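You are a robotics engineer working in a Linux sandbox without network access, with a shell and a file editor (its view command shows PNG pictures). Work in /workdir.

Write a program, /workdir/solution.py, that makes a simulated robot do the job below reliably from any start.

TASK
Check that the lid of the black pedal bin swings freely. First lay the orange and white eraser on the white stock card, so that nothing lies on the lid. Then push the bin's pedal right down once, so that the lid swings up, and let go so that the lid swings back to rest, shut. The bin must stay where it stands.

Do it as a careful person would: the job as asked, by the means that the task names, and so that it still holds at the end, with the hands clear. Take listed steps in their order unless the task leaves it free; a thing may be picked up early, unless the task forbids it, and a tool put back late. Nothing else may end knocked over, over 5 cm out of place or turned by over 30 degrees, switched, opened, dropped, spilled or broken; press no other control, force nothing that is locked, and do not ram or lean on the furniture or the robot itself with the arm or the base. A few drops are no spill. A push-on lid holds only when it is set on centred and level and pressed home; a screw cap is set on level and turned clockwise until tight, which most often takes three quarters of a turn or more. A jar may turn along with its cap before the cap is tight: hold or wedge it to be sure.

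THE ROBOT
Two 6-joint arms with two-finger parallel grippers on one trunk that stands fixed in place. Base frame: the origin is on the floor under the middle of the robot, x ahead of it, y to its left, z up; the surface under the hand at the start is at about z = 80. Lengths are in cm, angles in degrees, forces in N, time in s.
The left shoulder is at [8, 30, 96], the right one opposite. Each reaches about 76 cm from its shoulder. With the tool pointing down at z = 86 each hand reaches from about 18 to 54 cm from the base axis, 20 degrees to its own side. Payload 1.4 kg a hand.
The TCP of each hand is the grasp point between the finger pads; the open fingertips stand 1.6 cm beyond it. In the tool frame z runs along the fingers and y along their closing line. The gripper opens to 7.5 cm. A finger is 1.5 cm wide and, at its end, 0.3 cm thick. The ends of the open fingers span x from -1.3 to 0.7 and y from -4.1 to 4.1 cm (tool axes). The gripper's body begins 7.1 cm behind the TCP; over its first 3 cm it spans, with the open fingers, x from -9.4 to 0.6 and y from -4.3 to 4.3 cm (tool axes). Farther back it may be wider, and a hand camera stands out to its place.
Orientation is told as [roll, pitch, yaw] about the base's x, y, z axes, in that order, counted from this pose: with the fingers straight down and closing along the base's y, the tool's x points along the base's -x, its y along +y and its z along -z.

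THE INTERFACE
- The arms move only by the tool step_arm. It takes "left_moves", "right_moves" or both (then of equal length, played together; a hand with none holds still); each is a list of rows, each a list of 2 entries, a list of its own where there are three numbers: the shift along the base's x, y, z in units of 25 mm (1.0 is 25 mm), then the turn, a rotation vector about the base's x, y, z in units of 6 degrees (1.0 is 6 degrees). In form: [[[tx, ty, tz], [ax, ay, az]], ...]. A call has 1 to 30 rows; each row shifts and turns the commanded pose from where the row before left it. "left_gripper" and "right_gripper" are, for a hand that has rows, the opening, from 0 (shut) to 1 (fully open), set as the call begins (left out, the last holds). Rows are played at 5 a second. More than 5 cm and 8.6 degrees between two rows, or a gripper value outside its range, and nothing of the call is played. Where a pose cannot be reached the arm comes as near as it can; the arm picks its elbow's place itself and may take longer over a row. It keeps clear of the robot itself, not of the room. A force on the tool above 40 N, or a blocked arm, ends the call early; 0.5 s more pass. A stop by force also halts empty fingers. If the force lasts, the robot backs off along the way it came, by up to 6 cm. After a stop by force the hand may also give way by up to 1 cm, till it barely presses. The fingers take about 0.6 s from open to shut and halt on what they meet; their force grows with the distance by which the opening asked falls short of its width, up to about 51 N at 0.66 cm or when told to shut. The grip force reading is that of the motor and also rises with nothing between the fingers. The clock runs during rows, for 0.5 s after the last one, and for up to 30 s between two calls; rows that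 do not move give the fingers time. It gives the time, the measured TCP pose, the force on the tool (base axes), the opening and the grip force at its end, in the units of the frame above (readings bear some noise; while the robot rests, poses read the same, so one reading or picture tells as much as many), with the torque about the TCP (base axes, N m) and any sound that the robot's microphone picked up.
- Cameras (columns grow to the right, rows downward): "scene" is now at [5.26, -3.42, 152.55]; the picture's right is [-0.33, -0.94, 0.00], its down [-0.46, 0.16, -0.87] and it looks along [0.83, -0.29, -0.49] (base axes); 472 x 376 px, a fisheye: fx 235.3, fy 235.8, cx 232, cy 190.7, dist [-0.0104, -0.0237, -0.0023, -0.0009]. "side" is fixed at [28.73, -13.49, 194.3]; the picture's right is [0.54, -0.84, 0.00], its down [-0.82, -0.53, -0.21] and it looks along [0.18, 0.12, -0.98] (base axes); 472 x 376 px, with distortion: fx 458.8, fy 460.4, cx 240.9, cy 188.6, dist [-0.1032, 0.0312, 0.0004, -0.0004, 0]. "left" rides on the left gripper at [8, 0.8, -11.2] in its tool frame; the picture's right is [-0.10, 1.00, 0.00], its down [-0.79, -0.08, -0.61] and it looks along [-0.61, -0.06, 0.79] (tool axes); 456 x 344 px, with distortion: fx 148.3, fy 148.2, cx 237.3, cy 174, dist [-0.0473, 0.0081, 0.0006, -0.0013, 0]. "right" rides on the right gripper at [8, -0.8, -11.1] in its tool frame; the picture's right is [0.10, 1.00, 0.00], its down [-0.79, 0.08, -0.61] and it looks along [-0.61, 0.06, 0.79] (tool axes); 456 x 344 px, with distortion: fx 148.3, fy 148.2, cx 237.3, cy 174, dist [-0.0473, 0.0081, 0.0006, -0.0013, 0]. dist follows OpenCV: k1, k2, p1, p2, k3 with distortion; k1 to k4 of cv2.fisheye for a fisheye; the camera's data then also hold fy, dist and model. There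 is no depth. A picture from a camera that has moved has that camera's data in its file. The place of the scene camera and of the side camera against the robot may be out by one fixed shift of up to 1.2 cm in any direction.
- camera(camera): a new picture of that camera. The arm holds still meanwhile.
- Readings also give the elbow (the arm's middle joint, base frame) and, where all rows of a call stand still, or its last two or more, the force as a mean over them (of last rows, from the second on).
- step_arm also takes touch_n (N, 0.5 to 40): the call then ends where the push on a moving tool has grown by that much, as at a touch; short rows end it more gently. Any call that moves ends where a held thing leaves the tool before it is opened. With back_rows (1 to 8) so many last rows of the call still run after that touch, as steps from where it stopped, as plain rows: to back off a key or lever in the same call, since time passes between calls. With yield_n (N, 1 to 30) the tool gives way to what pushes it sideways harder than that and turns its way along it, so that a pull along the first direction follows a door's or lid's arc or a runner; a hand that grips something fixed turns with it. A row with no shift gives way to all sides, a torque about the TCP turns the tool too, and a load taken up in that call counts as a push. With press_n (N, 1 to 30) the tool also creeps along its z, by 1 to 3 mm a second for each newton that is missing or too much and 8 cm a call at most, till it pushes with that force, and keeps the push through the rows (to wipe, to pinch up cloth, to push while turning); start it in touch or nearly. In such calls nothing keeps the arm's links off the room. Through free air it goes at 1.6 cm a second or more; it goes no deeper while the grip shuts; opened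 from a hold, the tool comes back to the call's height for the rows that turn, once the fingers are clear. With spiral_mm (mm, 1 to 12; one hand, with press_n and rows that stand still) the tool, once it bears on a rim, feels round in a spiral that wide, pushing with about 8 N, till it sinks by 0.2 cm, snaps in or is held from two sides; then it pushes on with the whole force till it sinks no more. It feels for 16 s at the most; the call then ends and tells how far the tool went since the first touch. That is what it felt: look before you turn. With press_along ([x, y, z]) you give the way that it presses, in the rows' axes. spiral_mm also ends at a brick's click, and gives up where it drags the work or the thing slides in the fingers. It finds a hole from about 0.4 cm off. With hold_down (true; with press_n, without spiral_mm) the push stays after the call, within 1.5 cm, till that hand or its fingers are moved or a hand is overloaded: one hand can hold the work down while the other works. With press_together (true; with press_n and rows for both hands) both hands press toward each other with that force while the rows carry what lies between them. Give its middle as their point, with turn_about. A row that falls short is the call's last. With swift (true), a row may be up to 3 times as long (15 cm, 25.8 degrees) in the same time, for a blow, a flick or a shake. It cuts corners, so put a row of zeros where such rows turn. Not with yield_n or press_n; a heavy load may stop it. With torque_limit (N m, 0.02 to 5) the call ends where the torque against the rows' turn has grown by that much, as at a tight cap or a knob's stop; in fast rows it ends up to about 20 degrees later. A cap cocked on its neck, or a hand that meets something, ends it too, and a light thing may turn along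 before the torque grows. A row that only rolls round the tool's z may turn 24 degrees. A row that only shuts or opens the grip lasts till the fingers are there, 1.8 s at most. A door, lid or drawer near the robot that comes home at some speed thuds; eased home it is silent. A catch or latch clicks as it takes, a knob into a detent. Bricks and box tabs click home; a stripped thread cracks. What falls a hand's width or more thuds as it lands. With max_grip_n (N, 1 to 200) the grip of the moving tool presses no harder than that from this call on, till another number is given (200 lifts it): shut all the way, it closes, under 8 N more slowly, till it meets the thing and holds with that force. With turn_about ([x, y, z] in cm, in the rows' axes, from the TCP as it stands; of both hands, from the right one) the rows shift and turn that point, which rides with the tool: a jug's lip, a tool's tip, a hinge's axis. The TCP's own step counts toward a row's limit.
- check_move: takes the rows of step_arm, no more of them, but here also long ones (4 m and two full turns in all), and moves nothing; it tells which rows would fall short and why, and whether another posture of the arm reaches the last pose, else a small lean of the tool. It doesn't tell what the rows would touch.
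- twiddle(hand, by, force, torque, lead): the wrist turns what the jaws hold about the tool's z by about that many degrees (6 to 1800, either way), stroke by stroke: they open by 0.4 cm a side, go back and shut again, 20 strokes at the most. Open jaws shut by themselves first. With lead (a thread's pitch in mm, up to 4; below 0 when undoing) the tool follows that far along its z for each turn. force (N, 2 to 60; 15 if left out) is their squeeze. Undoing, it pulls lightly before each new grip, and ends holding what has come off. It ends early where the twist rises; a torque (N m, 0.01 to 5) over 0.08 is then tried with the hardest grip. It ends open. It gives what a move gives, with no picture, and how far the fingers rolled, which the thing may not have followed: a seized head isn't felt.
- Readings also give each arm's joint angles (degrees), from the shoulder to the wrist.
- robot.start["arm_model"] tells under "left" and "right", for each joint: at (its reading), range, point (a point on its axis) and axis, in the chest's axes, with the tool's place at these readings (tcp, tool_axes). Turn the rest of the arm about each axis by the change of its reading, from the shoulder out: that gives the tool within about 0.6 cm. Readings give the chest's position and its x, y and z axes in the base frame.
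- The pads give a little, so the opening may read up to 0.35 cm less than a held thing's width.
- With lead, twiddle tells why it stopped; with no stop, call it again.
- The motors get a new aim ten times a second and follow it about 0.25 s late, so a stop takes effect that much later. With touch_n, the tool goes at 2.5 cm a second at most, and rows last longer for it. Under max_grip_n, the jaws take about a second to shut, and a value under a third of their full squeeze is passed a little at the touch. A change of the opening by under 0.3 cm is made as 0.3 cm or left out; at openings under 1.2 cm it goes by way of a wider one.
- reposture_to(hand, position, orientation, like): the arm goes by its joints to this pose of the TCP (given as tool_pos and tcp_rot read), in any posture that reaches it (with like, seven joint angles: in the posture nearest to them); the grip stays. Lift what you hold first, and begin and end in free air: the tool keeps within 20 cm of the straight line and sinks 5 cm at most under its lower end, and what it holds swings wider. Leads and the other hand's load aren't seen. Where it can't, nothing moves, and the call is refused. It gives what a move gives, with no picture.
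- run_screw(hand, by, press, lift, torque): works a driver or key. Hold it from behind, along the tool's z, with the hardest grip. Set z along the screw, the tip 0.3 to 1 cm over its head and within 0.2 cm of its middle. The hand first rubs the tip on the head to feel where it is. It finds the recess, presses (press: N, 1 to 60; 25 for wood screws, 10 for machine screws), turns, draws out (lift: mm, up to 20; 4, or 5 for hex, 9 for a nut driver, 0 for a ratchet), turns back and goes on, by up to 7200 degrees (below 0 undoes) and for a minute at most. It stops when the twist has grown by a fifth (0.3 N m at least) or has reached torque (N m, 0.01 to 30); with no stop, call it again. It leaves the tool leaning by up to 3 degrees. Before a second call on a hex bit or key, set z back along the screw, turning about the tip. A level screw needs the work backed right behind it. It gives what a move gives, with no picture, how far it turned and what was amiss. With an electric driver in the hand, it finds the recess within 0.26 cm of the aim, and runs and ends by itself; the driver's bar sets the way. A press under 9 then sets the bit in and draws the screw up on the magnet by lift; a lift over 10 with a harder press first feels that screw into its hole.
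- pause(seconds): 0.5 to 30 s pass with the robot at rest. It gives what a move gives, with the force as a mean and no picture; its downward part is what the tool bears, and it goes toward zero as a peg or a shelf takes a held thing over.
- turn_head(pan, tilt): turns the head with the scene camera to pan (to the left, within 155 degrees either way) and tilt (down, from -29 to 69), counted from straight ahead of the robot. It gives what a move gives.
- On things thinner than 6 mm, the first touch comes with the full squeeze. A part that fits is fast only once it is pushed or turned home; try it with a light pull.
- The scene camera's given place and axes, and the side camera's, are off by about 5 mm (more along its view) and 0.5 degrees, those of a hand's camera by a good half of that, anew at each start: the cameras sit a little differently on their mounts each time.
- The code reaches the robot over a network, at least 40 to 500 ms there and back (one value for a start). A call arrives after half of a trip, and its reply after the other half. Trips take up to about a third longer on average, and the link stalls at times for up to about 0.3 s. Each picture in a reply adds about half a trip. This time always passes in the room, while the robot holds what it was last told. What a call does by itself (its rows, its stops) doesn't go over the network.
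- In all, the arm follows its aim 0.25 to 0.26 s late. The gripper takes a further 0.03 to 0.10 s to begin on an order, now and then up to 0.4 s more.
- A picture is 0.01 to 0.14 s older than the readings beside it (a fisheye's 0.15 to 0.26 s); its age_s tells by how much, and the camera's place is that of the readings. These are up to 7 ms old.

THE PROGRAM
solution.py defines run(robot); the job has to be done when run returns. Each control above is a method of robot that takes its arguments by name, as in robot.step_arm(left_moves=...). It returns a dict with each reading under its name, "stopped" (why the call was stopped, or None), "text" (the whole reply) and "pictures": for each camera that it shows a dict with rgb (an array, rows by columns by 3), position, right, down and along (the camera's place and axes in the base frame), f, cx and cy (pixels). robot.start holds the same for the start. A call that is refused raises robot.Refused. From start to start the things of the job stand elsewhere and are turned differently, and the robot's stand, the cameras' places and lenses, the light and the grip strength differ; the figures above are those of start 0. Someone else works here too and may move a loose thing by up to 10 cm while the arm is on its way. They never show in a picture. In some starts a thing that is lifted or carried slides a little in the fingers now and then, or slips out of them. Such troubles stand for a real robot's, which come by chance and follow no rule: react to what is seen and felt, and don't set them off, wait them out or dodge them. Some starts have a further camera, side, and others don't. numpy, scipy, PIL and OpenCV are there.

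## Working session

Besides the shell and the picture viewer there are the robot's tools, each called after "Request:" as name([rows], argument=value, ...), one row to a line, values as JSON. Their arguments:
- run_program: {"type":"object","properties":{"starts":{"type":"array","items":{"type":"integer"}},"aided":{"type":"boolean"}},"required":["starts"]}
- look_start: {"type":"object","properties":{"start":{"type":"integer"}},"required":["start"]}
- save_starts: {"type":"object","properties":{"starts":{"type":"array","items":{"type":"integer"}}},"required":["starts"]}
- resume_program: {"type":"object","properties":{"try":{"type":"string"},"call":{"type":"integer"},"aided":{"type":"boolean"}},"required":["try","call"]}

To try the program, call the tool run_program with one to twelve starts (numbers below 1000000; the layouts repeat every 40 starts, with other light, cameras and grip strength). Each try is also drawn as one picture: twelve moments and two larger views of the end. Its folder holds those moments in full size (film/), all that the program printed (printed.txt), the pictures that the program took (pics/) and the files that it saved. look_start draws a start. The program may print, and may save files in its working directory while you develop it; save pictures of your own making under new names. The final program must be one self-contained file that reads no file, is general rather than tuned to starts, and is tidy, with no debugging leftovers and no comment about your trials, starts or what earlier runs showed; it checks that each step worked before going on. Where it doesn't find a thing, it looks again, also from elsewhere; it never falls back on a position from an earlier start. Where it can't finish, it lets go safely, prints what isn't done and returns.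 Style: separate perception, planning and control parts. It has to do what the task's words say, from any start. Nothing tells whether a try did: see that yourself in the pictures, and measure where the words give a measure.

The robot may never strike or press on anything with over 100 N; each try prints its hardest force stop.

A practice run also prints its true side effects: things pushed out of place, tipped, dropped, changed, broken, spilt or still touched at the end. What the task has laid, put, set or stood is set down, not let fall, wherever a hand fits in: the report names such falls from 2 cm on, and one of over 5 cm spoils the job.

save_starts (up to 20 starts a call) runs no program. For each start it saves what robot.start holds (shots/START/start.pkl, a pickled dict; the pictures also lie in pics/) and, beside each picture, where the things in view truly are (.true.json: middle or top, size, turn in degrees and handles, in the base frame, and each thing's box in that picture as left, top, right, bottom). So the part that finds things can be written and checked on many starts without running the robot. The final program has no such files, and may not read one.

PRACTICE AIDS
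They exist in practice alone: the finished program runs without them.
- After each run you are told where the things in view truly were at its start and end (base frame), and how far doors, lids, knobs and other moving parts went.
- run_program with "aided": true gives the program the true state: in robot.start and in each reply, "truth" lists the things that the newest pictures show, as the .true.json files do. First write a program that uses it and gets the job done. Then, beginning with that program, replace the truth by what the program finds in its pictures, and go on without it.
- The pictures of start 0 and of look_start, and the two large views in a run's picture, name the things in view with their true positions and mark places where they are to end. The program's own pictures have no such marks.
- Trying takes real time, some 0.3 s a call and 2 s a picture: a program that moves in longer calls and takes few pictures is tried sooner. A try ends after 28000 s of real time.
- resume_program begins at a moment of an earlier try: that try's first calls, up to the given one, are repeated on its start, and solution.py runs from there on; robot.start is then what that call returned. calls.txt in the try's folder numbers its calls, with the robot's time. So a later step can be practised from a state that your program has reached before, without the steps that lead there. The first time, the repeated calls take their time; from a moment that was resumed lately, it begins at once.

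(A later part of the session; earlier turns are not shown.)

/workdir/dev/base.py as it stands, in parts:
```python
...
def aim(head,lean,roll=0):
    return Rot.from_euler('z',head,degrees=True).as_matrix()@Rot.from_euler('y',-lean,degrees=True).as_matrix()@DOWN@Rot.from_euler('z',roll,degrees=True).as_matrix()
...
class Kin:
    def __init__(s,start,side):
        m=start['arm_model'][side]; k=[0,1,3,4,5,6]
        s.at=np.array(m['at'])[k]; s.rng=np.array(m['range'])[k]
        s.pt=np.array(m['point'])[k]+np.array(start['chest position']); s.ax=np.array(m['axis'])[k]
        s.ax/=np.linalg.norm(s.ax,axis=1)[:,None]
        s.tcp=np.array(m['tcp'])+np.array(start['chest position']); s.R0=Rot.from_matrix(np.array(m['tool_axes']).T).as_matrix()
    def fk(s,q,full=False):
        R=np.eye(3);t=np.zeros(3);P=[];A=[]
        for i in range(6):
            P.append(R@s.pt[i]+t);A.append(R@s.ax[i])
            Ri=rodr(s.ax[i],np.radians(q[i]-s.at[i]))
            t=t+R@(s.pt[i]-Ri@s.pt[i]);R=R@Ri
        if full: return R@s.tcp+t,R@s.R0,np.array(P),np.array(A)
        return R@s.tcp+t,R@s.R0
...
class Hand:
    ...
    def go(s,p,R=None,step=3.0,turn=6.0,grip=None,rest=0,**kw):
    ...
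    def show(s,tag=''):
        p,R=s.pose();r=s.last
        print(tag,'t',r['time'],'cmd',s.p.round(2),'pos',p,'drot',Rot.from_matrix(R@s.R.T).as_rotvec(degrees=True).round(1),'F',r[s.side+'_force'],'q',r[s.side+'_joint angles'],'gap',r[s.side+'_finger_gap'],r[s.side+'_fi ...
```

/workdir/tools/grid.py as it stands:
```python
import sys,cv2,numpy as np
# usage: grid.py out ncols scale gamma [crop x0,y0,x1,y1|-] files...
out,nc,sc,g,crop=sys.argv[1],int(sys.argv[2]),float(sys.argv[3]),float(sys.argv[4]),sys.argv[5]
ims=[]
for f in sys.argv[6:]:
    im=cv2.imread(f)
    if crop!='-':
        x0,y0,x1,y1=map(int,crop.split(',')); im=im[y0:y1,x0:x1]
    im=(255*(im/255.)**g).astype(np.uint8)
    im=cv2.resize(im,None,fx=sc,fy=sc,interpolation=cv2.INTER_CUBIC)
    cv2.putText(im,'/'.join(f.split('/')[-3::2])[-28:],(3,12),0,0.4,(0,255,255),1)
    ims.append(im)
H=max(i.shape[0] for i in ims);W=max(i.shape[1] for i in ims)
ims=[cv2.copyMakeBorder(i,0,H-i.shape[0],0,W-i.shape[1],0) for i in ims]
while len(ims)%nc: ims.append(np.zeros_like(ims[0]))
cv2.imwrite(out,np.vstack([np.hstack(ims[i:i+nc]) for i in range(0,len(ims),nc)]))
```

View /workdir/view/g.png

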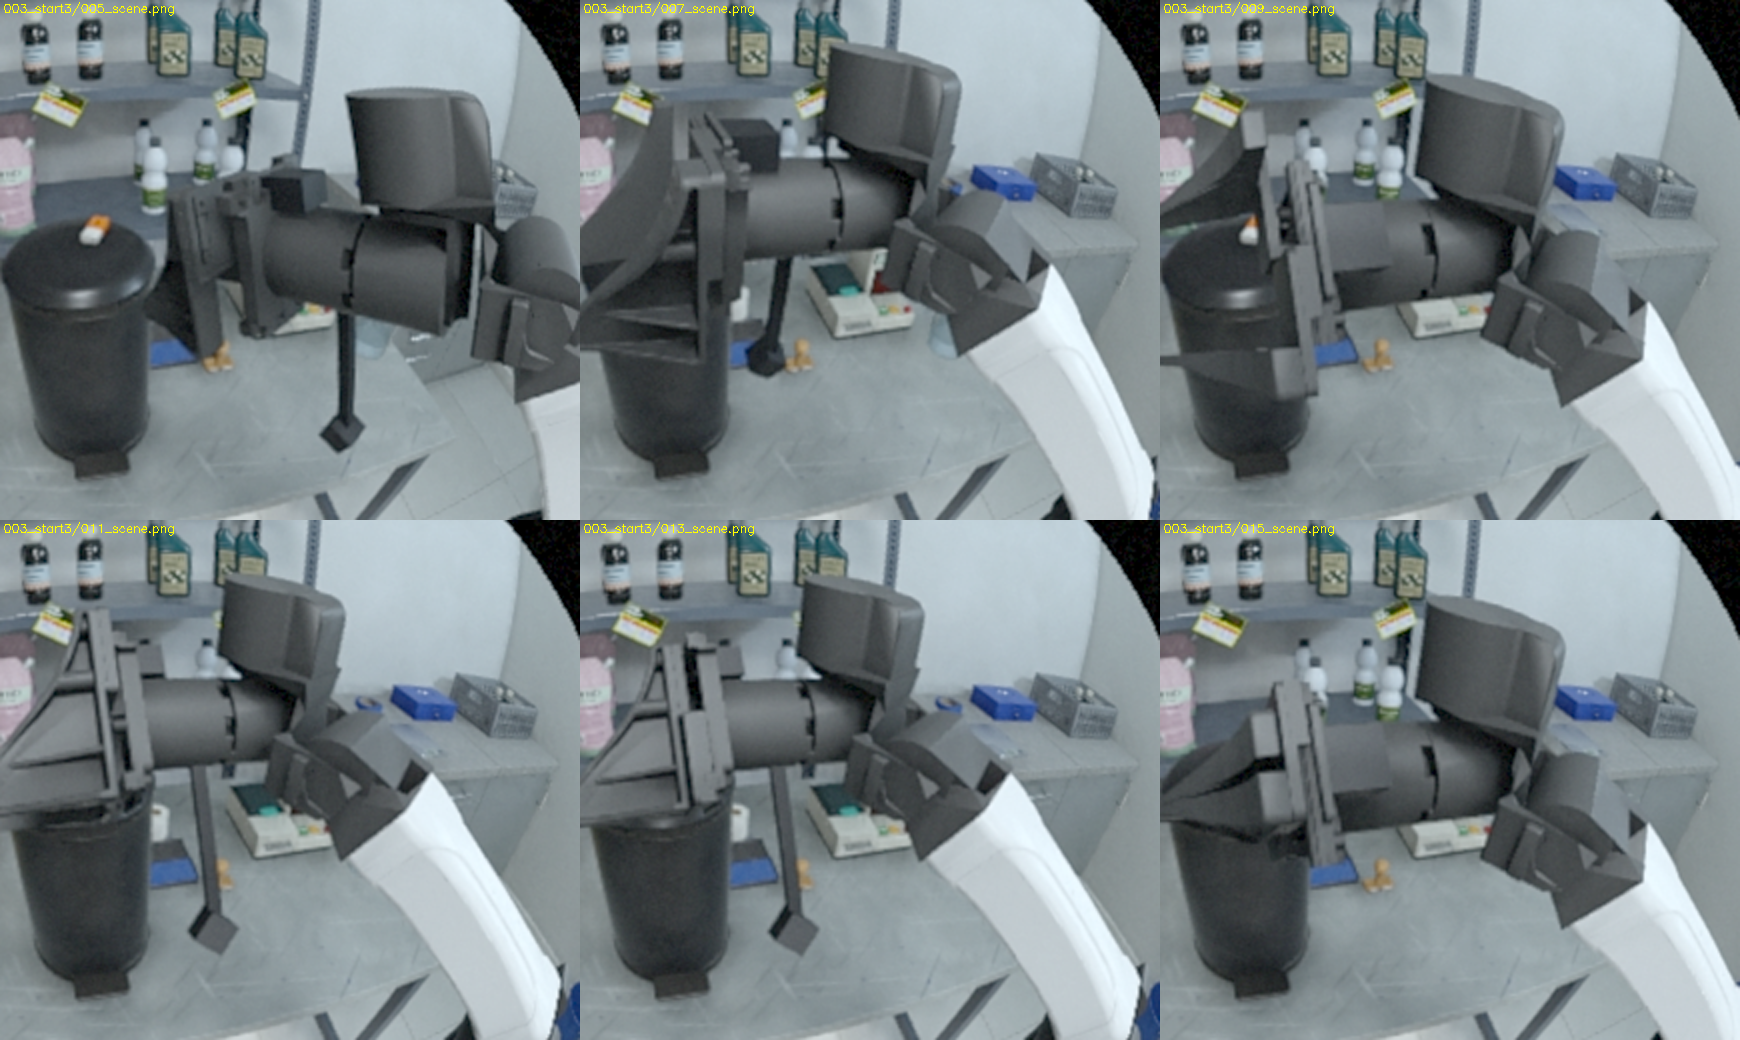

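```bash
cd /workdir; cat > dev/e2.py <<'E'
def T(r,n):
    for t in r['truth']:
        if t['name']==n: return t
def run(robot):
    h=Hand(robot,'right')
    robot.turn_head(pan=-10,tilt=50); robot.camera(camera='scene')
    h.go([42,-30,100],aim(0,40),grip=0); h.show('a')
    h.go([56,-30,95],aim(0,80)); h.show('i')
    for z in np.arange(91,84,-0.5):
        r=h.go([56,-30,z],rest=2); h.show('z')
        if r['stopped'] or abs(r['right_force'][2])>15: break
    robot.camera(camera='scene');robot.camera(camera='right')
    h.go([56,-30,95],aim(0,80)); h.show('i')
    h.go([40,-25,95],aim(15,50)); h.show('i')
    P=np.array(T(robot.start,'pedal')['handles'][0])
    R=aim(15,50); tip=R@[0.3,0,1.6]
    h.go(P-tip+[-4,0,8],R); h.show('ab')
    robot.camera(camera='right')
    h.go(P-tip+[-0.5,0,3],R); h.show('ab')
    robot.camera(camera='right');robot.camera(camera='scene')
    for dz in np.arange(1,-5,-0.4):
        r=h.go(P-tip+[-0.5,0,dz],rest=2); h.show('%.1f'%dz)
        print('     ',T(r,'pedal')['now'],T(r,'pedal bin lid')['now'],T(r,'pedal bin')['centre'],T(r,'pedal bin')['tilt'])
        if r['stopped'] or abs(r['right_force'][2])>28: break
    robot.camera(camera='right');robot.camera(camera='scene')
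    for dz in np.arange(dz,2,0.8):
        r=h.go(P-tip+[-0.5,0,dz],rest=2); h.show('%.1f'%dz)
        print('     ',T(r,'pedal')['now'],T(r,'pedal bin lid')['now'],T(r,'pedal bin')['centre'],T(r,'pedal bin')['tilt'],[l for l in r['text'].split('\n') if 'sound' in l or 'hear' in l])
    h.go(P-tip+[-6,0,8],R); h.show('ab')
    robot.camera(camera='scene')
E
cat dev/base.py dev/e2.py > solution.py
```

```text
(no output)
```

Request:
run_program(starts=[3], aided=true)

```text
start 3: the program ran to its end; ended at 59 s after 54 calls; force stops 0; side effects: none; picture: runs/004_start3/film.png
truly, at the start (base frame, cm): eraser middle [61.3, -7.9, 119.4], turned 156.0 degrees; stock card middle [49.5, 20.6, 80.0], turned -105.0 degrees; pedal middle [46.5, -5.0, 83.9], turned to -0.0 degrees (shut 0.0, open 6.0); rubber stamp middle [68.0, -33.0, 83.9], turned -90.0 degrees; sponge middle [68.0, 38.0, 81.6]; pedal bin middle [60.0, -5.0, 97.2], turned -90.0 degrees; spray bottle middle [67.5, 53.0, 93.5], turned -70.0 degrees; ink pad middle [77.0, -24.0, 80.8], turned -90.0 degrees; spray bottle trigger middle [66.2, 56.4, 102.5], turned to -0.0 degrees (shut 0.0, open 20.0); pedal bin lid middle [59.9, -5.0, 116.3], turned to -0.0 degrees (shut 0.0, open 94.0)
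truly, at the end (base frame, cm): eraser middle [61.3, -7.9, 119.4], turned 156.0 degrees; stock card middle [49.5, 20.6, 80.0], turned -105.0 degrees; pedal middle [46.5, -5.0, 83.9], turned to -0.0 degrees (shut 0.0, open 6.0); pedal bin middle [60.0, -5.0, 97.2], turned -90.0 degrees; sponge middle [68.0, 38.0, 81.6]; pedal bin lid middle [59.9, -5.0, 116.3], turned to -0.0 degrees (shut 0.0, open 94.0); spray bottle middle [67.5, 53.0, 93.5], turned -70.0 degrees; spray bottle trigger middle [66.2, 56.4, 102.5], turned to -0.0 degrees (shut 0.0, open 20.0); rubber stamp middle [68.0, -33.0, 83.9], turned -90.0 degrees; ink pad middle [77.0, -24.0, 80.8], turned -90.0 degrees
truly, parts that move: pedal turns from 0 (shut) to 6 (open) degrees: -0 at the start, -0 to -0 on the way, -0 at the end; spray bottle trigger turns from 0 (shut) to 20 (open) degrees: -0 at the start, -0 to -0 on the way, -0 at the end; pedal bin lid turns from 0 (shut) to 94 (open) degrees: -0 at the start, -0 to -0 on the way, -0 at the end; print key slides from 0 (shut) to 3 (open) mm: -0 at the start, -0 to -0 on the way, -0 at the end; label station lid turns from 0 (shut) to 105 (open) degrees: -0 at the start, -0 to -0 on the way, -0 at the end; clear key slides from 0 (shut) to 3 (open) mm: -0 at the start, -0 to -0 on the way, -0 at the end; power slider slides from 0 (shut) to 16 (open) mm: 0 at the start, 0 to 0 on the way, 0 at the end
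3.98 85.06] drot [ 3.9 -5.1 -0.1] F [0.7, 0.3, 5.4] q [37.2, 25.1, 0.0, 122.9, -22.3, 106.9, 14.7] gap 0.0 45.9
      0.0 -0.0 [60.0, -5.0, 97.2] 0
-4.2 t 45.5 cmd [44.7  -5.27 81.46] pos [46.69 -3.83 85.01] drot [ 4.4 -5.9 -0.1] F [-0.4, 0.0, 6.3] q [37.2, 25.6, 0.0, 123.0, -23.7, 106.9, 14.7] gap 0.0 46.6
      0.0 -0.0 [60.0, -5.0, 97.2] 0
-4.6 t 46.7 cmd [44.7  -5.27 81.06] pos [46.97 -3.63 84.96] drot [ 4.9 -6.6 -0.1] F [0.4, -0.1, 6.9] q [37.2, 26.2, 0.0, 123.0, -25.2, 106.9, 14.7] gap 0.0 46.6
      0.0 -0.0 [60.0, -5.0, 97.2] 0
-4.6 t 48.2 cmd [44.7  -5.27 81.06] pos [46.98 -3.64 84.96] drot [ 4.9 -6.6 -0.1] F [-0.8, 0.3, 6.3] q [37.2, 26.2, 0.0, 123.0, -25.3, 106.9, 14.7] gap 0.0 45.9
      0.0 -0.0 [60.0, -5.0, 97.2] 0 []
-3.8 t 49.4 cmd [44.7  -5.27 81.86] pos [46.9  -3.69 85.01] drot [ 4.8 -6.4 -0.1] F [-0.7, 0.9, 1.9] q [37.2, 26.0, 0.0, 123.0, -24.8, 106.9, 14.7] gap 0.0 46.1
      0.0 -0.0 [60.0, -5.0, 97.2] 0 []
-3.0 t 50.6 cmd [44.7  -5.27 82.66] pos [46.43 -4.09 85.08] drot [ 3.7 -5.1 -0.1] F [0.9, 0.2, 1.1] q [37.2, 24.9, 0.0, 123.0, -22.1, 107.0, 14.7] gap 0.0 45.6
      0.0 -0.0 [60.0, -5.0, 97.2] 0 []
-2.2 t 51.8 cmd [44.7  -5.27 83.46] pos [45.95 -4.41 85.14] drot [ 2.8 -3.8 -0.1] F [-0.8, -0.1, 1.2] q [37.2, 23.9, 0.0, 122.9, -19.3, 107.0, 14.7] gap 0.0 46.2
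      0.0 -0.0 [60.0, -5.0, 97.2] 0 []
-1.4 t 53.0 cmd [44.7  -5.27 84.26] pos [45.51 -4.8  85.23] drot [ 1.7 -2.4 -0.1] F [0.1, 1.8, -0.4] q [37.1, 23.0, 0.0, 122.5, -16.3, 106.9, 14.7] gap 0.0 46.2
      0.0 -0.0 [60.0, -5.0, 97.2] 0 []
-0.6 t 54.2 cmd [44.7  -5.27 85.06] pos [45.05 -5.13 85.3 ] drot [ 0.7 -1.2 -0.1] F [-0.5, 0.3, -1.6] q [37.2, 22.2, 0.0, 122.4, -13.7, 107.0, 14.7] gap 0.0 45.9
      0.0 -0.0 [60.0, -5.0, 97.2] 0 []
0.2 t 55.5 cmd [44.7  -5.27 85.86] pos [44.64 -5.45 85.32] drot [-0.2  0.1 -0.1] F [-0.1, 0.9, -2.8] q [37.2, 21.5, 0.0, 122.0, -11.1, 107.0, 14.7] gap 0.0 45.8
      -0.0 -0.0 [60.0, -5.0, 97.2] 0 []
1.0 t 56.7 cmd [44.7  -5.27 86.66] pos [44.58 -5.51 85.94] drot [-0.6  0.6 -0.1] F [-0.7, -0.3, -2.3] q [37.1, 20.6, 0.0, 121.2, -8.8, 106.9, 14.7] gap 0.0 45.6
      -0.0 -0.0 [60.0, -5.0, 97.2] 0 []
1.8 t 57.9 cmd [44.7  -5.27 87.46] pos [44.6  -5.48 86.8 ] drot [-0.6  0.6 -0.1] F [0.2, -0.3, -2.5] q [37.2, 19.5, 0.0, 120.3, -6.8, 106.9, 14.6] gap 0.0 46.0
      -0.0 -0.0 [60.0, -5.0, 97.2] 0 []
ab t 59.1 cmd [39.2  -5.27 93.66] pos [39.43 -5.15 93.8 ] drot [ 0.1 -0.1  0.5] F [3.7, 2.1, 0.1] q [42.9, 4.0, 0.0, 121.8, 7.5, 110.6, 18.5] gap 0.0 45.9
```

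```bash
cd /workdir; grep -v '^     ' runs/004_start3/printed.txt | cut -c1-150 | head -36; ls runs/004_start3/pics/*.png;  P=runs/004_start3/pics; python3 tools/grid.py view/g.png 4 1 0.6 - $(ls $P/*.png | tail -8)
```

```text
a t 3.5 cmd [ 42. -30. 100.] pos [ 42.04 -30.03  99.93] drot [-0.2  0.6  0.1] F [3.7, 0.4, 3.0] q [0.0, -6.6, 0.0, 112.5, 34.7, 90.0, -0.2] gap 0.0 45
i t 5.5 cmd [ 56. -30.  95.] pos [ 56.13 -30.08  95.46] drot [-0.3 -0.5  0.1] F [-0.8, -0.3, 2.4] q [-0.1, 15.7, 0.0, 132.5, -48.7, 89.8, -0.3] gap 0.
z t 6.9 cmd [ 56. -30.  91.] pos [ 56.21 -30.08  91.5 ] drot [-0.3 -0.3  0.1] F [0.7, 0.3, 2.2] q [-0.1, 23.2, 0.0, 134.5, -58.1, 89.8, -0.3] gap 0.0 
z t 8.1 cmd [ 56.  -30.   90.5] pos [ 56.15 -30.06  91.03] drot [-0.3 -0.3  0.1] F [0.4, 0.4, 2.0] q [-0.1, 24.1, 0.0, 134.7, -59.2, 89.8, -0.3] gap 0
z t 9.3 cmd [ 56. -30.  90.] pos [ 56.14 -30.09  90.51] drot [-0.3 -0.4  0. ] F [0.4, 0.0, 3.1] q [-0.1, 25.2, 0.0, 135.0, -60.5, 89.8, -0.3] gap 0.0 
z t 10.5 cmd [ 56.  -30.   89.5] pos [ 56.09 -30.06  89.96] drot [-0.3 -0.3  0.1] F [0.7, -0.9, 2.3] q [-0.1, 26.3, 0.0, 135.3, -61.9, 89.8, -0.3] gap
z t 11.7 cmd [ 56. -30.  89.] pos [ 56.13 -30.06  89.4 ] drot [-0.3 -0.2  0.1] F [-0.2, 0.2, 2.1] q [-0.1, 27.4, 0.0, 135.3, -62.9, 89.8, -0.3] gap 0.
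z t 12.9 cmd [ 56.  -30.   88.5] pos [ 56.09 -30.02  88.99] drot [-0.3 -0.3  0.2] F [0.8, -0.7, 2.2] q [-0.1, 28.4, 0.0, 135.5, -64.1, 89.8, -0.3] gap
z t 14.1 cmd [ 56. -30.  88.] pos [ 56.08 -30.04  88.41] drot [-0.3 -0.2  0.2] F [0.4, -0.3, 3.0] q [-0.1, 29.6, 0.0, 135.5, -65.3, 89.8, -0.3] gap 0.
z t 15.3 cmd [ 56.  -30.   87.5] pos [ 56.08 -30.04  87.87] drot [-0.3 -0.1  0.1] F [-0.8, -0.1, 2.0] q [-0.1, 30.7, 0.0, 135.5, -66.3, 89.8, -0.3] ga
z t 16.5 cmd [ 56. -30.  87.] pos [ 56.11 -30.03  87.49] drot [-0.3 -0.2  0.1] F [0.1, -0.5, 1.8] q [-0.1, 31.7, 0.0, 135.5, -67.3, 89.8, -0.3] gap 0.
z t 17.7 cmd [ 56.  -30.   86.5] pos [ 56.2  -29.99  87.61] drot [-0.3 -1.1  0.1] F [-2.2, -0.6, 6.6] q [0.0, 32.2, 0.0, 135.5, -68.8, 89.8, -0.3] gap
z t 19.0 cmd [ 56. -30.  86.] pos [ 56.26 -30.05  87.81] drot [-0.3 -1.9  0.1] F [-3.4, 0.2, 9.0] q [-0.1, 32.5, 0.0, 135.7, -70.1, 89.8, -0.3] gap 0.
z t 20.2 cmd [ 56.  -30.   85.5] pos [ 56.4  -30.02  88.  ] drot [-0.2 -3.   0.1] F [-7.9, 0.2, 14.3] q [-0.1, 33.0, 0.0, 135.6, -71.6, 89.8, -0.3] ga
z t 21.4 cmd [ 56. -30.  85.] pos [ 56.54 -30.09  88.25] drot [-0.2 -4.2  0. ] F [-11.3, 0.9, 17.6] q [-0.1, 33.6, 0.0, 135.6, -73.3, 89.8, -0.3] gap 
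i t 23.1 cmd [ 56. -30.  95.] pos [ 56.06 -30.04  94.2 ] drot [-0.2  0.5  0.1] F [0.6, 0.4, -4.3] q [-0.1, 17.3, 0.0, 132.9, -49.7, 89.8, -0.2] gap 0.
i t 24.9 cmd [ 40. -25.  95.] pos [ 39.86 -25.27  94.33] drot [-0.1  0.9 -0.3] F [0.3, -0.3, -3.4] q [5.3, -15.1, 0.0, 137.5, 8.8, 82.9, -6.0] gap 0.0
ab t 26.9 cmd [41.2  -5.27 93.66] pos [41.11 -5.72 93.79] drot [-0.   0.   0.4] F [-3.2, -3.7, -1.8] q [40.2, 5.7, 0.0, 119.9, 7.1, 108.7, 16.5] gap 0
ab t 28.3 cmd [44.7  -5.27 88.66] pos [44.34 -5.68 88.73] drot [-0.5  0.5 -0.1] F [-3.9, -2.4, 0.6] q [37.1, 16.4, 0.0, 119.5, -3.1, 106.9, 14.7] gap 
1.0 t 29.8 cmd [44.7  -5.27 86.66] pos [44.78 -5.29 87.33] drot [ 0.3 -0.5 -0. ] F [-0.4, 0.3, 2.0] q [37.2, 18.9, 0.0, 120.7, -7.9, 106.9, 14.7] gap 
0.6 t 31.0 cmd [44.7  -5.27 86.26] pos [44.8  -5.3  86.84] drot [ 0.2 -0.4 -0. ] F [-1.1, 1.3, 1.8] q [37.2, 19.6, 0.0, 120.9, -8.7, 106.9, 14.7] gap 
0.2 t 32.2 cmd [44.7  -5.27 85.86] pos [44.81 -5.23 86.35] drot [ 0.1 -0.3 -0. ] F [0.2, -0.1, 1.5] q [37.2, 20.3, 0.0, 121.2, -9.6, 106.9, 14.7] gap 
-0.2 t 33.4 cmd [44.7  -5.27 85.46] pos [44.84 -5.2  86.03] drot [ 0.2 -0.4 -0. ] F [0.2, -0.1, 0.9] q [37.2, 20.9, 0.0, 121.5, -10.6, 106.9, 14.7] ga
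-0.6 t 34.6 cmd [44.7  -5.27 85.06] pos [44.87 -5.17 85.56] drot [ 0.1 -0.3 -0. ] F [1.0, 0.7, 1.7] q [37.3, 21.6, 0.0, 121.6, -11.3, 106.9, 14.7] gap
-1.0 t 35.8 cmd [44.7  -5.27 84.66] pos [44.87 -5.16 85.3 ] drot [ 0.3 -0.5 -0. ] F [-0.7, -0.2, 2.1] q [37.3, 22.0, 0.0, 122.0, -12.3, 106.9, 14.7] g
-1.4 t 37.0 cmd [44.7  -5.27 84.26] pos [45.11 -4.98 85.25] drot [ 0.8 -1.1 -0.1] F [-0.3, -0.8, 1.9] q [37.3, 22.4, 0.0, 122.1, -13.7, 106.9, 14.7] g
-1.8 t 38.2 cmd [44.7  -5.27 83.86] pos [45.33 -4.78 85.23] drot [ 1.3 -1.8  0. ] F [0.0, -0.1, 3.2] q [37.3, 22.8, 0.0, 122.2, -15.1, 106.9, 14.7] ga
-2.2 t 39.5 cmd [44.7  -5.27 83.46] pos [45.65 -4.57 85.18] drot [ 1.9 -2.6 -0. ] F [-0.1, 0.1, 3.5] q [37.3, 23.4, 0.0, 122.3, -16.7, 106.9, 14.7] ga
-2.6 t 40.6 cmd [44.7  -5.27 83.06] pos [45.88 -4.44 85.16] drot [ 2.3 -3.1 -0. ] F [0.6, 1.2, 4.0] q [37.2, 23.8, 0.0, 122.4, -17.9, 106.9, 14.7] gap
-3.0 t 41.9 cmd [44.7  -5.27 82.66] pos [46.04 -4.26 85.1 ] drot [ 2.8 -3.8 -0. ] F [0.0, -0.4, 4.2] q [37.3, 24.2, 0.0, 122.5, -19.4, 106.9, 14.7] ga
-3.4 t 43.1 cmd [44.7  -5.27 82.26] pos [46.28 -4.13 85.06] drot [ 3.4 -4.6 -0.1] F [-0.2, -0.9, 5.4] q [37.2, 24.7, 0.0, 122.9, -21.1, 106.9, 14.7] g
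-3.8 t 44.3 cmd [44.7  -5.27 81.86] pos [46.46 -3.98 85.06] drot [ 3.9 -5.1 -0.1] F [0.7, 0.3, 5.4] q [37.2, 25.1, 0.0, 122.9, -22.3, 106.9, 14.7] gap
-4.2 t 45.5 cmd [44.7  -5.27 81.46] pos [46.69 -3.83 85.01] drot [ 4.4 -5.9 -0.1] F [-0.4, 0.0, 6.3] q [37.2, 25.6, 0.0, 123.0, -23.7, 106.9, 14.7] ga
-4.6 t 46.7 cmd [44.7  -5.27 81.06] pos [46.97 -3.63 84.96] drot [ 4.9 -6.6 -0.1] F [0.4, -0.1, 6.9] q [37.2, 26.2, 0.0, 123.0, -25.2, 106.9, 14.7] ga
-4.6 t 48.2 cmd [44.7  -5.27 81.06] pos [46.98 -3.64 84.96] drot [ 4.9 -6.6 -0.1] F [-0.8, 0.3, 6.3] q [37.2, 26.2, 0.0, 123.0, -25.3, 106.9, 14.7] ga
-3.8 t 49.4 cmd [44.7  -5.27 81.86] pos [46.9  -3.69 85.01] drot [ 4.8 -6.4 -0.1] F [-0.7, 0.9, 1.9] q [37.2, 26.0, 0.0, 123.0, -24.8, 106.9, 14.7] ga
runs/004_start3/pics/000_left.png
runs/004_start3/pics/000_right.png
runs/004_start3/pics/000_scene.png
runs/004_start3/pics/000_side.png
runs/004_start3/pics/002_scene.png
runs/004_start3/pics/021_scene.png
runs/004_start3/pics/022_right.png
runs/004_start3/pics/027_right.png
runs/004_start3/pics/029_right.png
runs/004_start3/pics/030_scene.png
runs/004_start3/pics/049_right.png
runs/004_start3/pics/050_scene.png
runs/004_start3/pics/063_scene.png
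```

View /workdir/view/g.png

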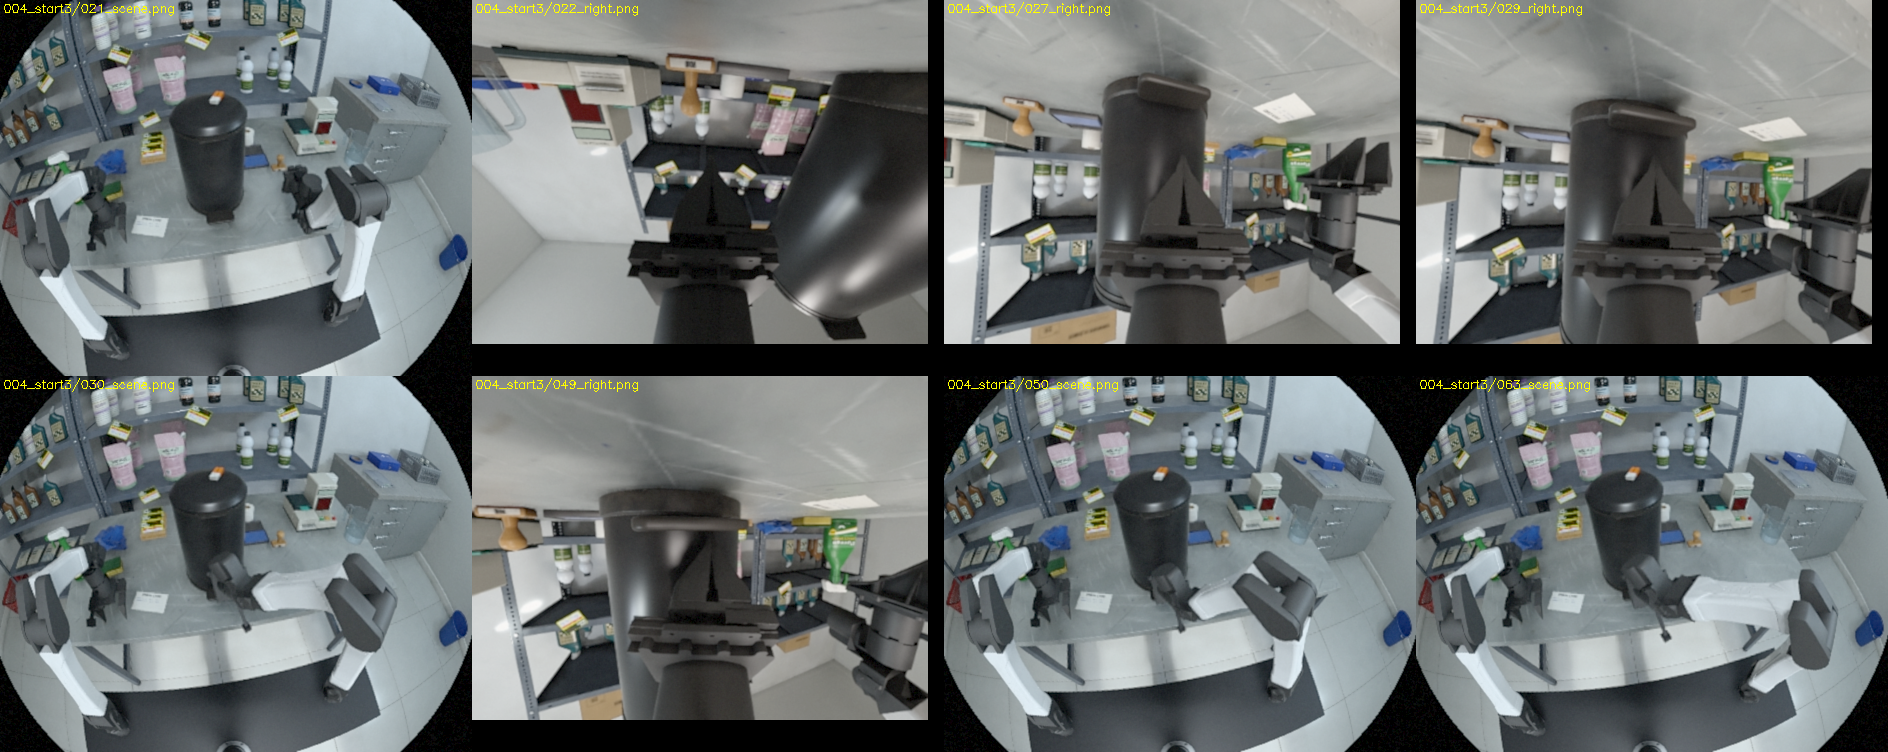

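```bash
cd /workdir; cat > dev/cam.py <<'E'
import numpy as np, cv2, json
class Cam:
    def __init__(s,d):
        s.p=np.array(d['position'],float); R=np.array([d['right'],d['down'],d['along']],float).T
        u,_,v=np.linalg.svd(R); s.R=u@v
        s.K=np.array([[d['f'],0,d['cx']],[0,d.get('fy',d['f']),d['cy']],[0,0,1.]])
        s.D=np.array(d.get('dist',[0,0,0,0]),float); s.fish=d.get('model')=='fisheye'; s.rgb=d.get('rgb')
    def proj(s,P):
        P=np.asarray(P,float); sh=P.shape[:-1]; c=(P.reshape(-1,3)-s.p)@s.R
        if s.fish:
            r=np.hypot(c[:,0],c[:,1])+1e-12; t=np.arctan2(r,c[:,2]); k=s.D
            td=t*(1+k[0]*t**2+k[1]*t**4+k[2]*t**6+k[3]*t**8); x=c[:,0]*td/r; y=c[:,1]*td/r
        else:
            z=np.maximum(c[:,2],1e-3); a=c[:,0]/z;b=c[:,1]/z; r2=a*a+b*b; k=np.r_[s.D,0]
            g=1+k[0]*r2+k[1]*r2**2+k[4]*r2**3
            x=a*g+2*k[2]*a*b+k[3]*(r2+2*a*a); y=b*g+k[2]*(r2+2*b*b)+2*k[3]*a*b
        return np.stack([s.K[0,0]*x+s.K[0,2],s.K[1,1]*y+s.K[1,2]],1).reshape(*sh,2)
    def rays(s,uv):
        uv=np.asarray(uv,float).reshape(-1,1,2)
        n=cv2.fisheye.undistortPoints(uv,s.K,s.D) if s.fish else cv2.undistortPointsIter(uv,s.K,s.D,None,None,(3,30,1e-6))
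        d=np.c_[n.reshape(-1,2),np.ones(len(n))]@s.R.T
        return d/np.linalg.norm(d,axis=1)[:,None]
    def onz(s,uv,z):
        d=s.rays(uv); return s.p+d*((z-s.p[2])/d[:,2])[:,None]
def load(f):
    d=json.load(open(f.replace('.png','.json'))); d['rgb']=cv2.imread(f)[:,:,::-1].copy(); return Cam(d)
def zoom(c,box,sc,pts=(),g=0.55,lines=()):
    x0,y0,x1,y1=box; im=cv2.resize((255*(c.rgb[y0:y1,x0:x1,::-1]/255.)**g).astype(np.uint8),None,fx=sc,fy=sc,interpolation=cv2.INTER_CUBIC)
    f=lambda P:((c.proj(np.array(P,float))-[x0,y0]+0.5)*sc-0.5)
    for P in pts:
        for u in f(P).reshape(-1,2): cv2.circle(im,tuple(int(round(v)) for v in u),1,(0,0,255),-1)
    for P in lines: cv2.polylines(im,[(f(P)*16).round().astype(np.int32)],False,(0,255,0),1,cv2.LINE_AA,4)
    return im
E
cat > tools/t1.py <<'E'
import sys; sys.path.insert(0,'dev')
from base import *; from cam import *
import re
L=[l for l in open('runs/003_start3/printed.txt') if re.match(r'[b-g] t ',l)]
st=pickle.load(open('shots/3/start.pkl','rb')); k=Kin(st,'right')
ims=[]
for l,n in zip(L,[5,7,9,11,13,15]):
    q=np.array(eval(l.split(' q ')[1].split(' gap')[0]))[[0,1,3,4,5,6]]; gap=float(l.split('gap ')[1].split()[0])
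    p,R,P,A=k.fk(q,True); print(p.round(2),l.split('pos')[1].split('drot')[0])
    c=load(f'runs/003_start3/pics/{n:03d}_scene.png')
    lines=[]
    for s in(-1,1):
        y=s*gap/2
        lines.append(p+np.array([[0.7,y,-7.1],[0.7,y,1.6],[-0.8,y,1.6],[-9.4,y,-7.1],[0.7,y,-7.1]])@R.T)
    lines.append(p+np.array([[8,-0.8,-11.1],[-4.4,0,-11.1],[-4.4,0,-16.6],[-14.4,0,-16.6]])@R.T)
    lines.append(P[[4,3,2]])
    ims.append(zoom(c,(130,50,440,280),2,[p],lines=lines))
cv2.imwrite('view/g.png',np.vstack([np.hstack(ims[:3]),np.hstack(ims[3:])]))
E
python3 tools/t1.py
```

```text
[ 31.92 -12.13 129.58]  [ 31.92 -12.12 129.55] 
[ 27.95   1.7  134.94]  [ 27.97   1.7  134.96] 
[ 28.23   1.96 134.83]  [ 28.25   2.   134.83] 
[ 27.88   1.92 135.09]  [ 27.87   1.93 135.06] 
[ 27.81   1.94 134.98]  [ 27.8    1.94 135.  ] 
[ 28.2    1.98 134.72]  [ 28.15   1.97 134.77] 
```

View /workdir/view/g.png

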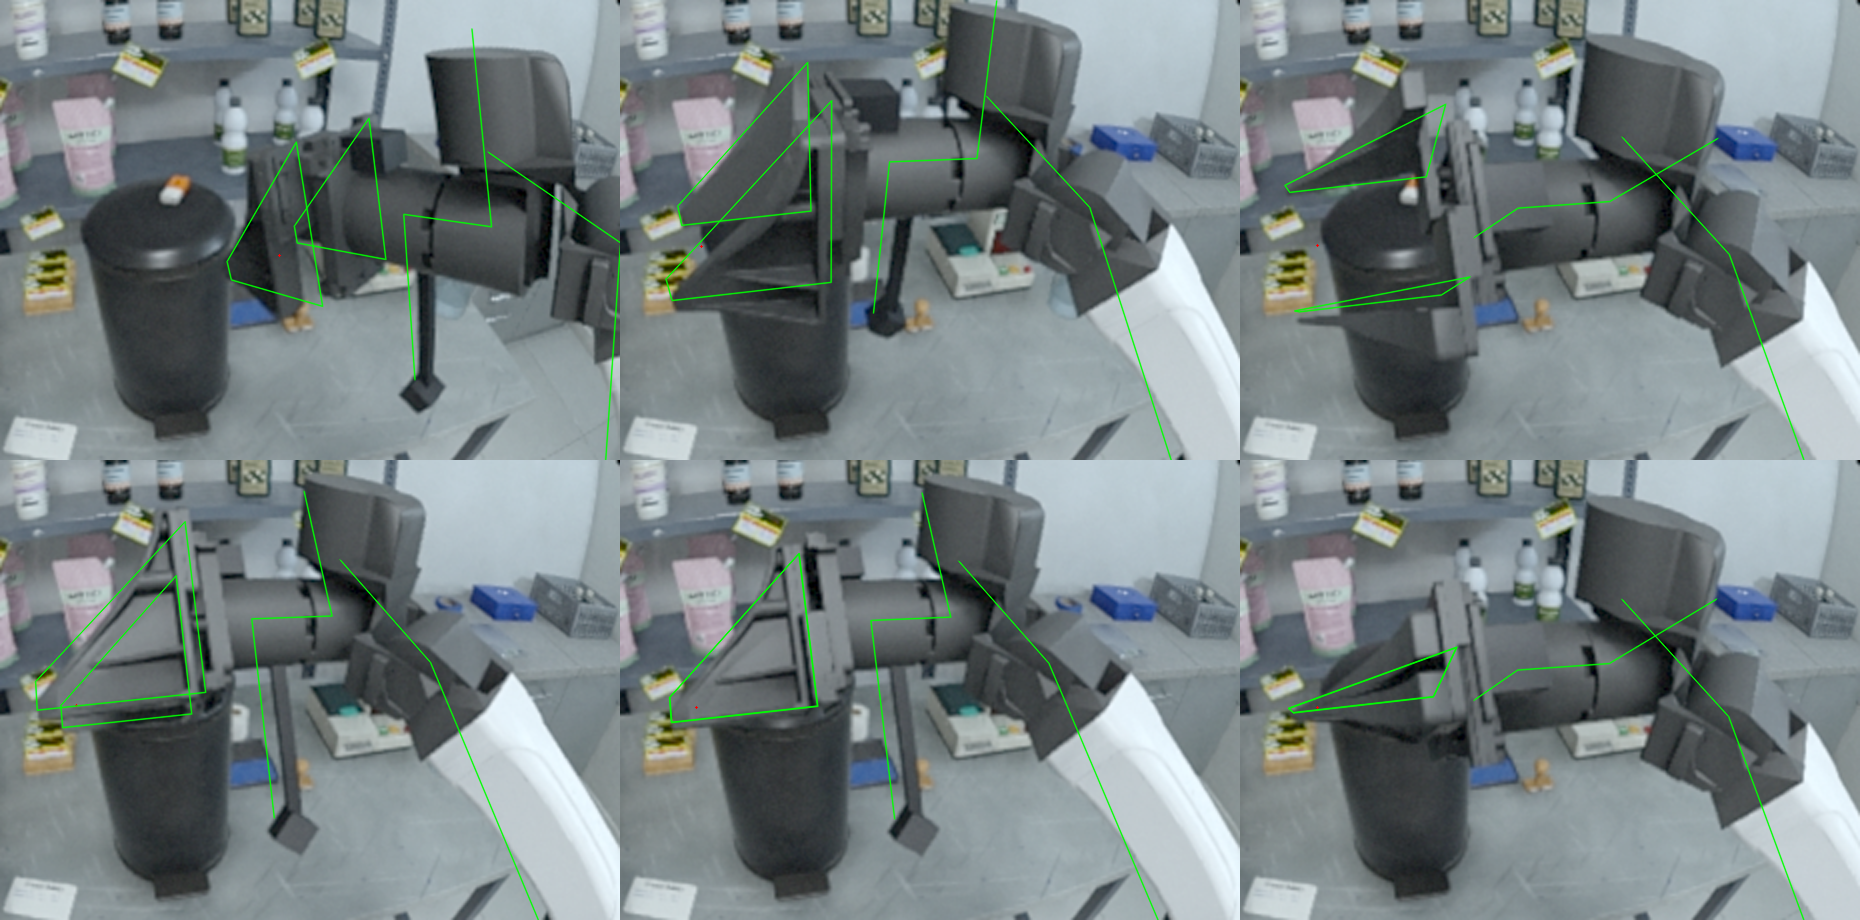

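```bash
cd /workdir; cat > tools/t2.py <<'E'
import sys; sys.path.insert(0,'dev')
from base import *; from cam import *
import glob
def truth(s):
    th={}
    for f in glob.glob(f'shots/{s}/pics/*.true.json'):
        for t in json.load(open(f))['things']: th[t['name']]=t
    return th
if __name__=='__main__':
  prof=[(10.3,80),(10.3,82),(11,113.6),(11.3,114),(11.3,115.5),(9,117.6),(4,118.7)]
  ims=[]
  for s,cn in [(1,'scene'),(4,'scene'),(6,'side'),(8,'side')]:
    c=load(f'shots/{s}/pics/000_{cn}.png'); b=np.array(truth(s)['pedal bin']['centre'])*[1,1,0]
    a=np.linspace(0,2*np.pi,40)
    pts=[b+np.c_[r*np.cos(a),r*np.sin(a),z+0*a] for r,z in prof]
    pts.append(b+np.array([[x,y,84.4] for x in(-15.7,-11.3) for y in(-3.75,3.75)]))
    pts.append(b+np.array([[x,y,115.1] for x in(-13.2,) for y in(-3,3)]))
    u=c.proj(b+[0,0,100]).astype(int); x0,y0=max(0,u[0]-75),max(0,u[1]-80)
    A=zoom(c,(x0,y0,x0+150,y0+170),3,pts,g=0.45);B=zoom(c,(x0,y0,x0+150,y0+170),3,g=0.45)
    ims.append(np.vstack([A,B]))
  cv2.imwrite('view/g.png',np.hstack(ims))
E
python3 tools/t2.py; python3 tools/grid.py view/h.png 3 2.5 0.45 130,60,330,340 runs/004_start3/pics/027_right.png runs/004_start3/pics/029_right.png runs/004_start3/pics/049_right.png
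```

```text
(no output)
```

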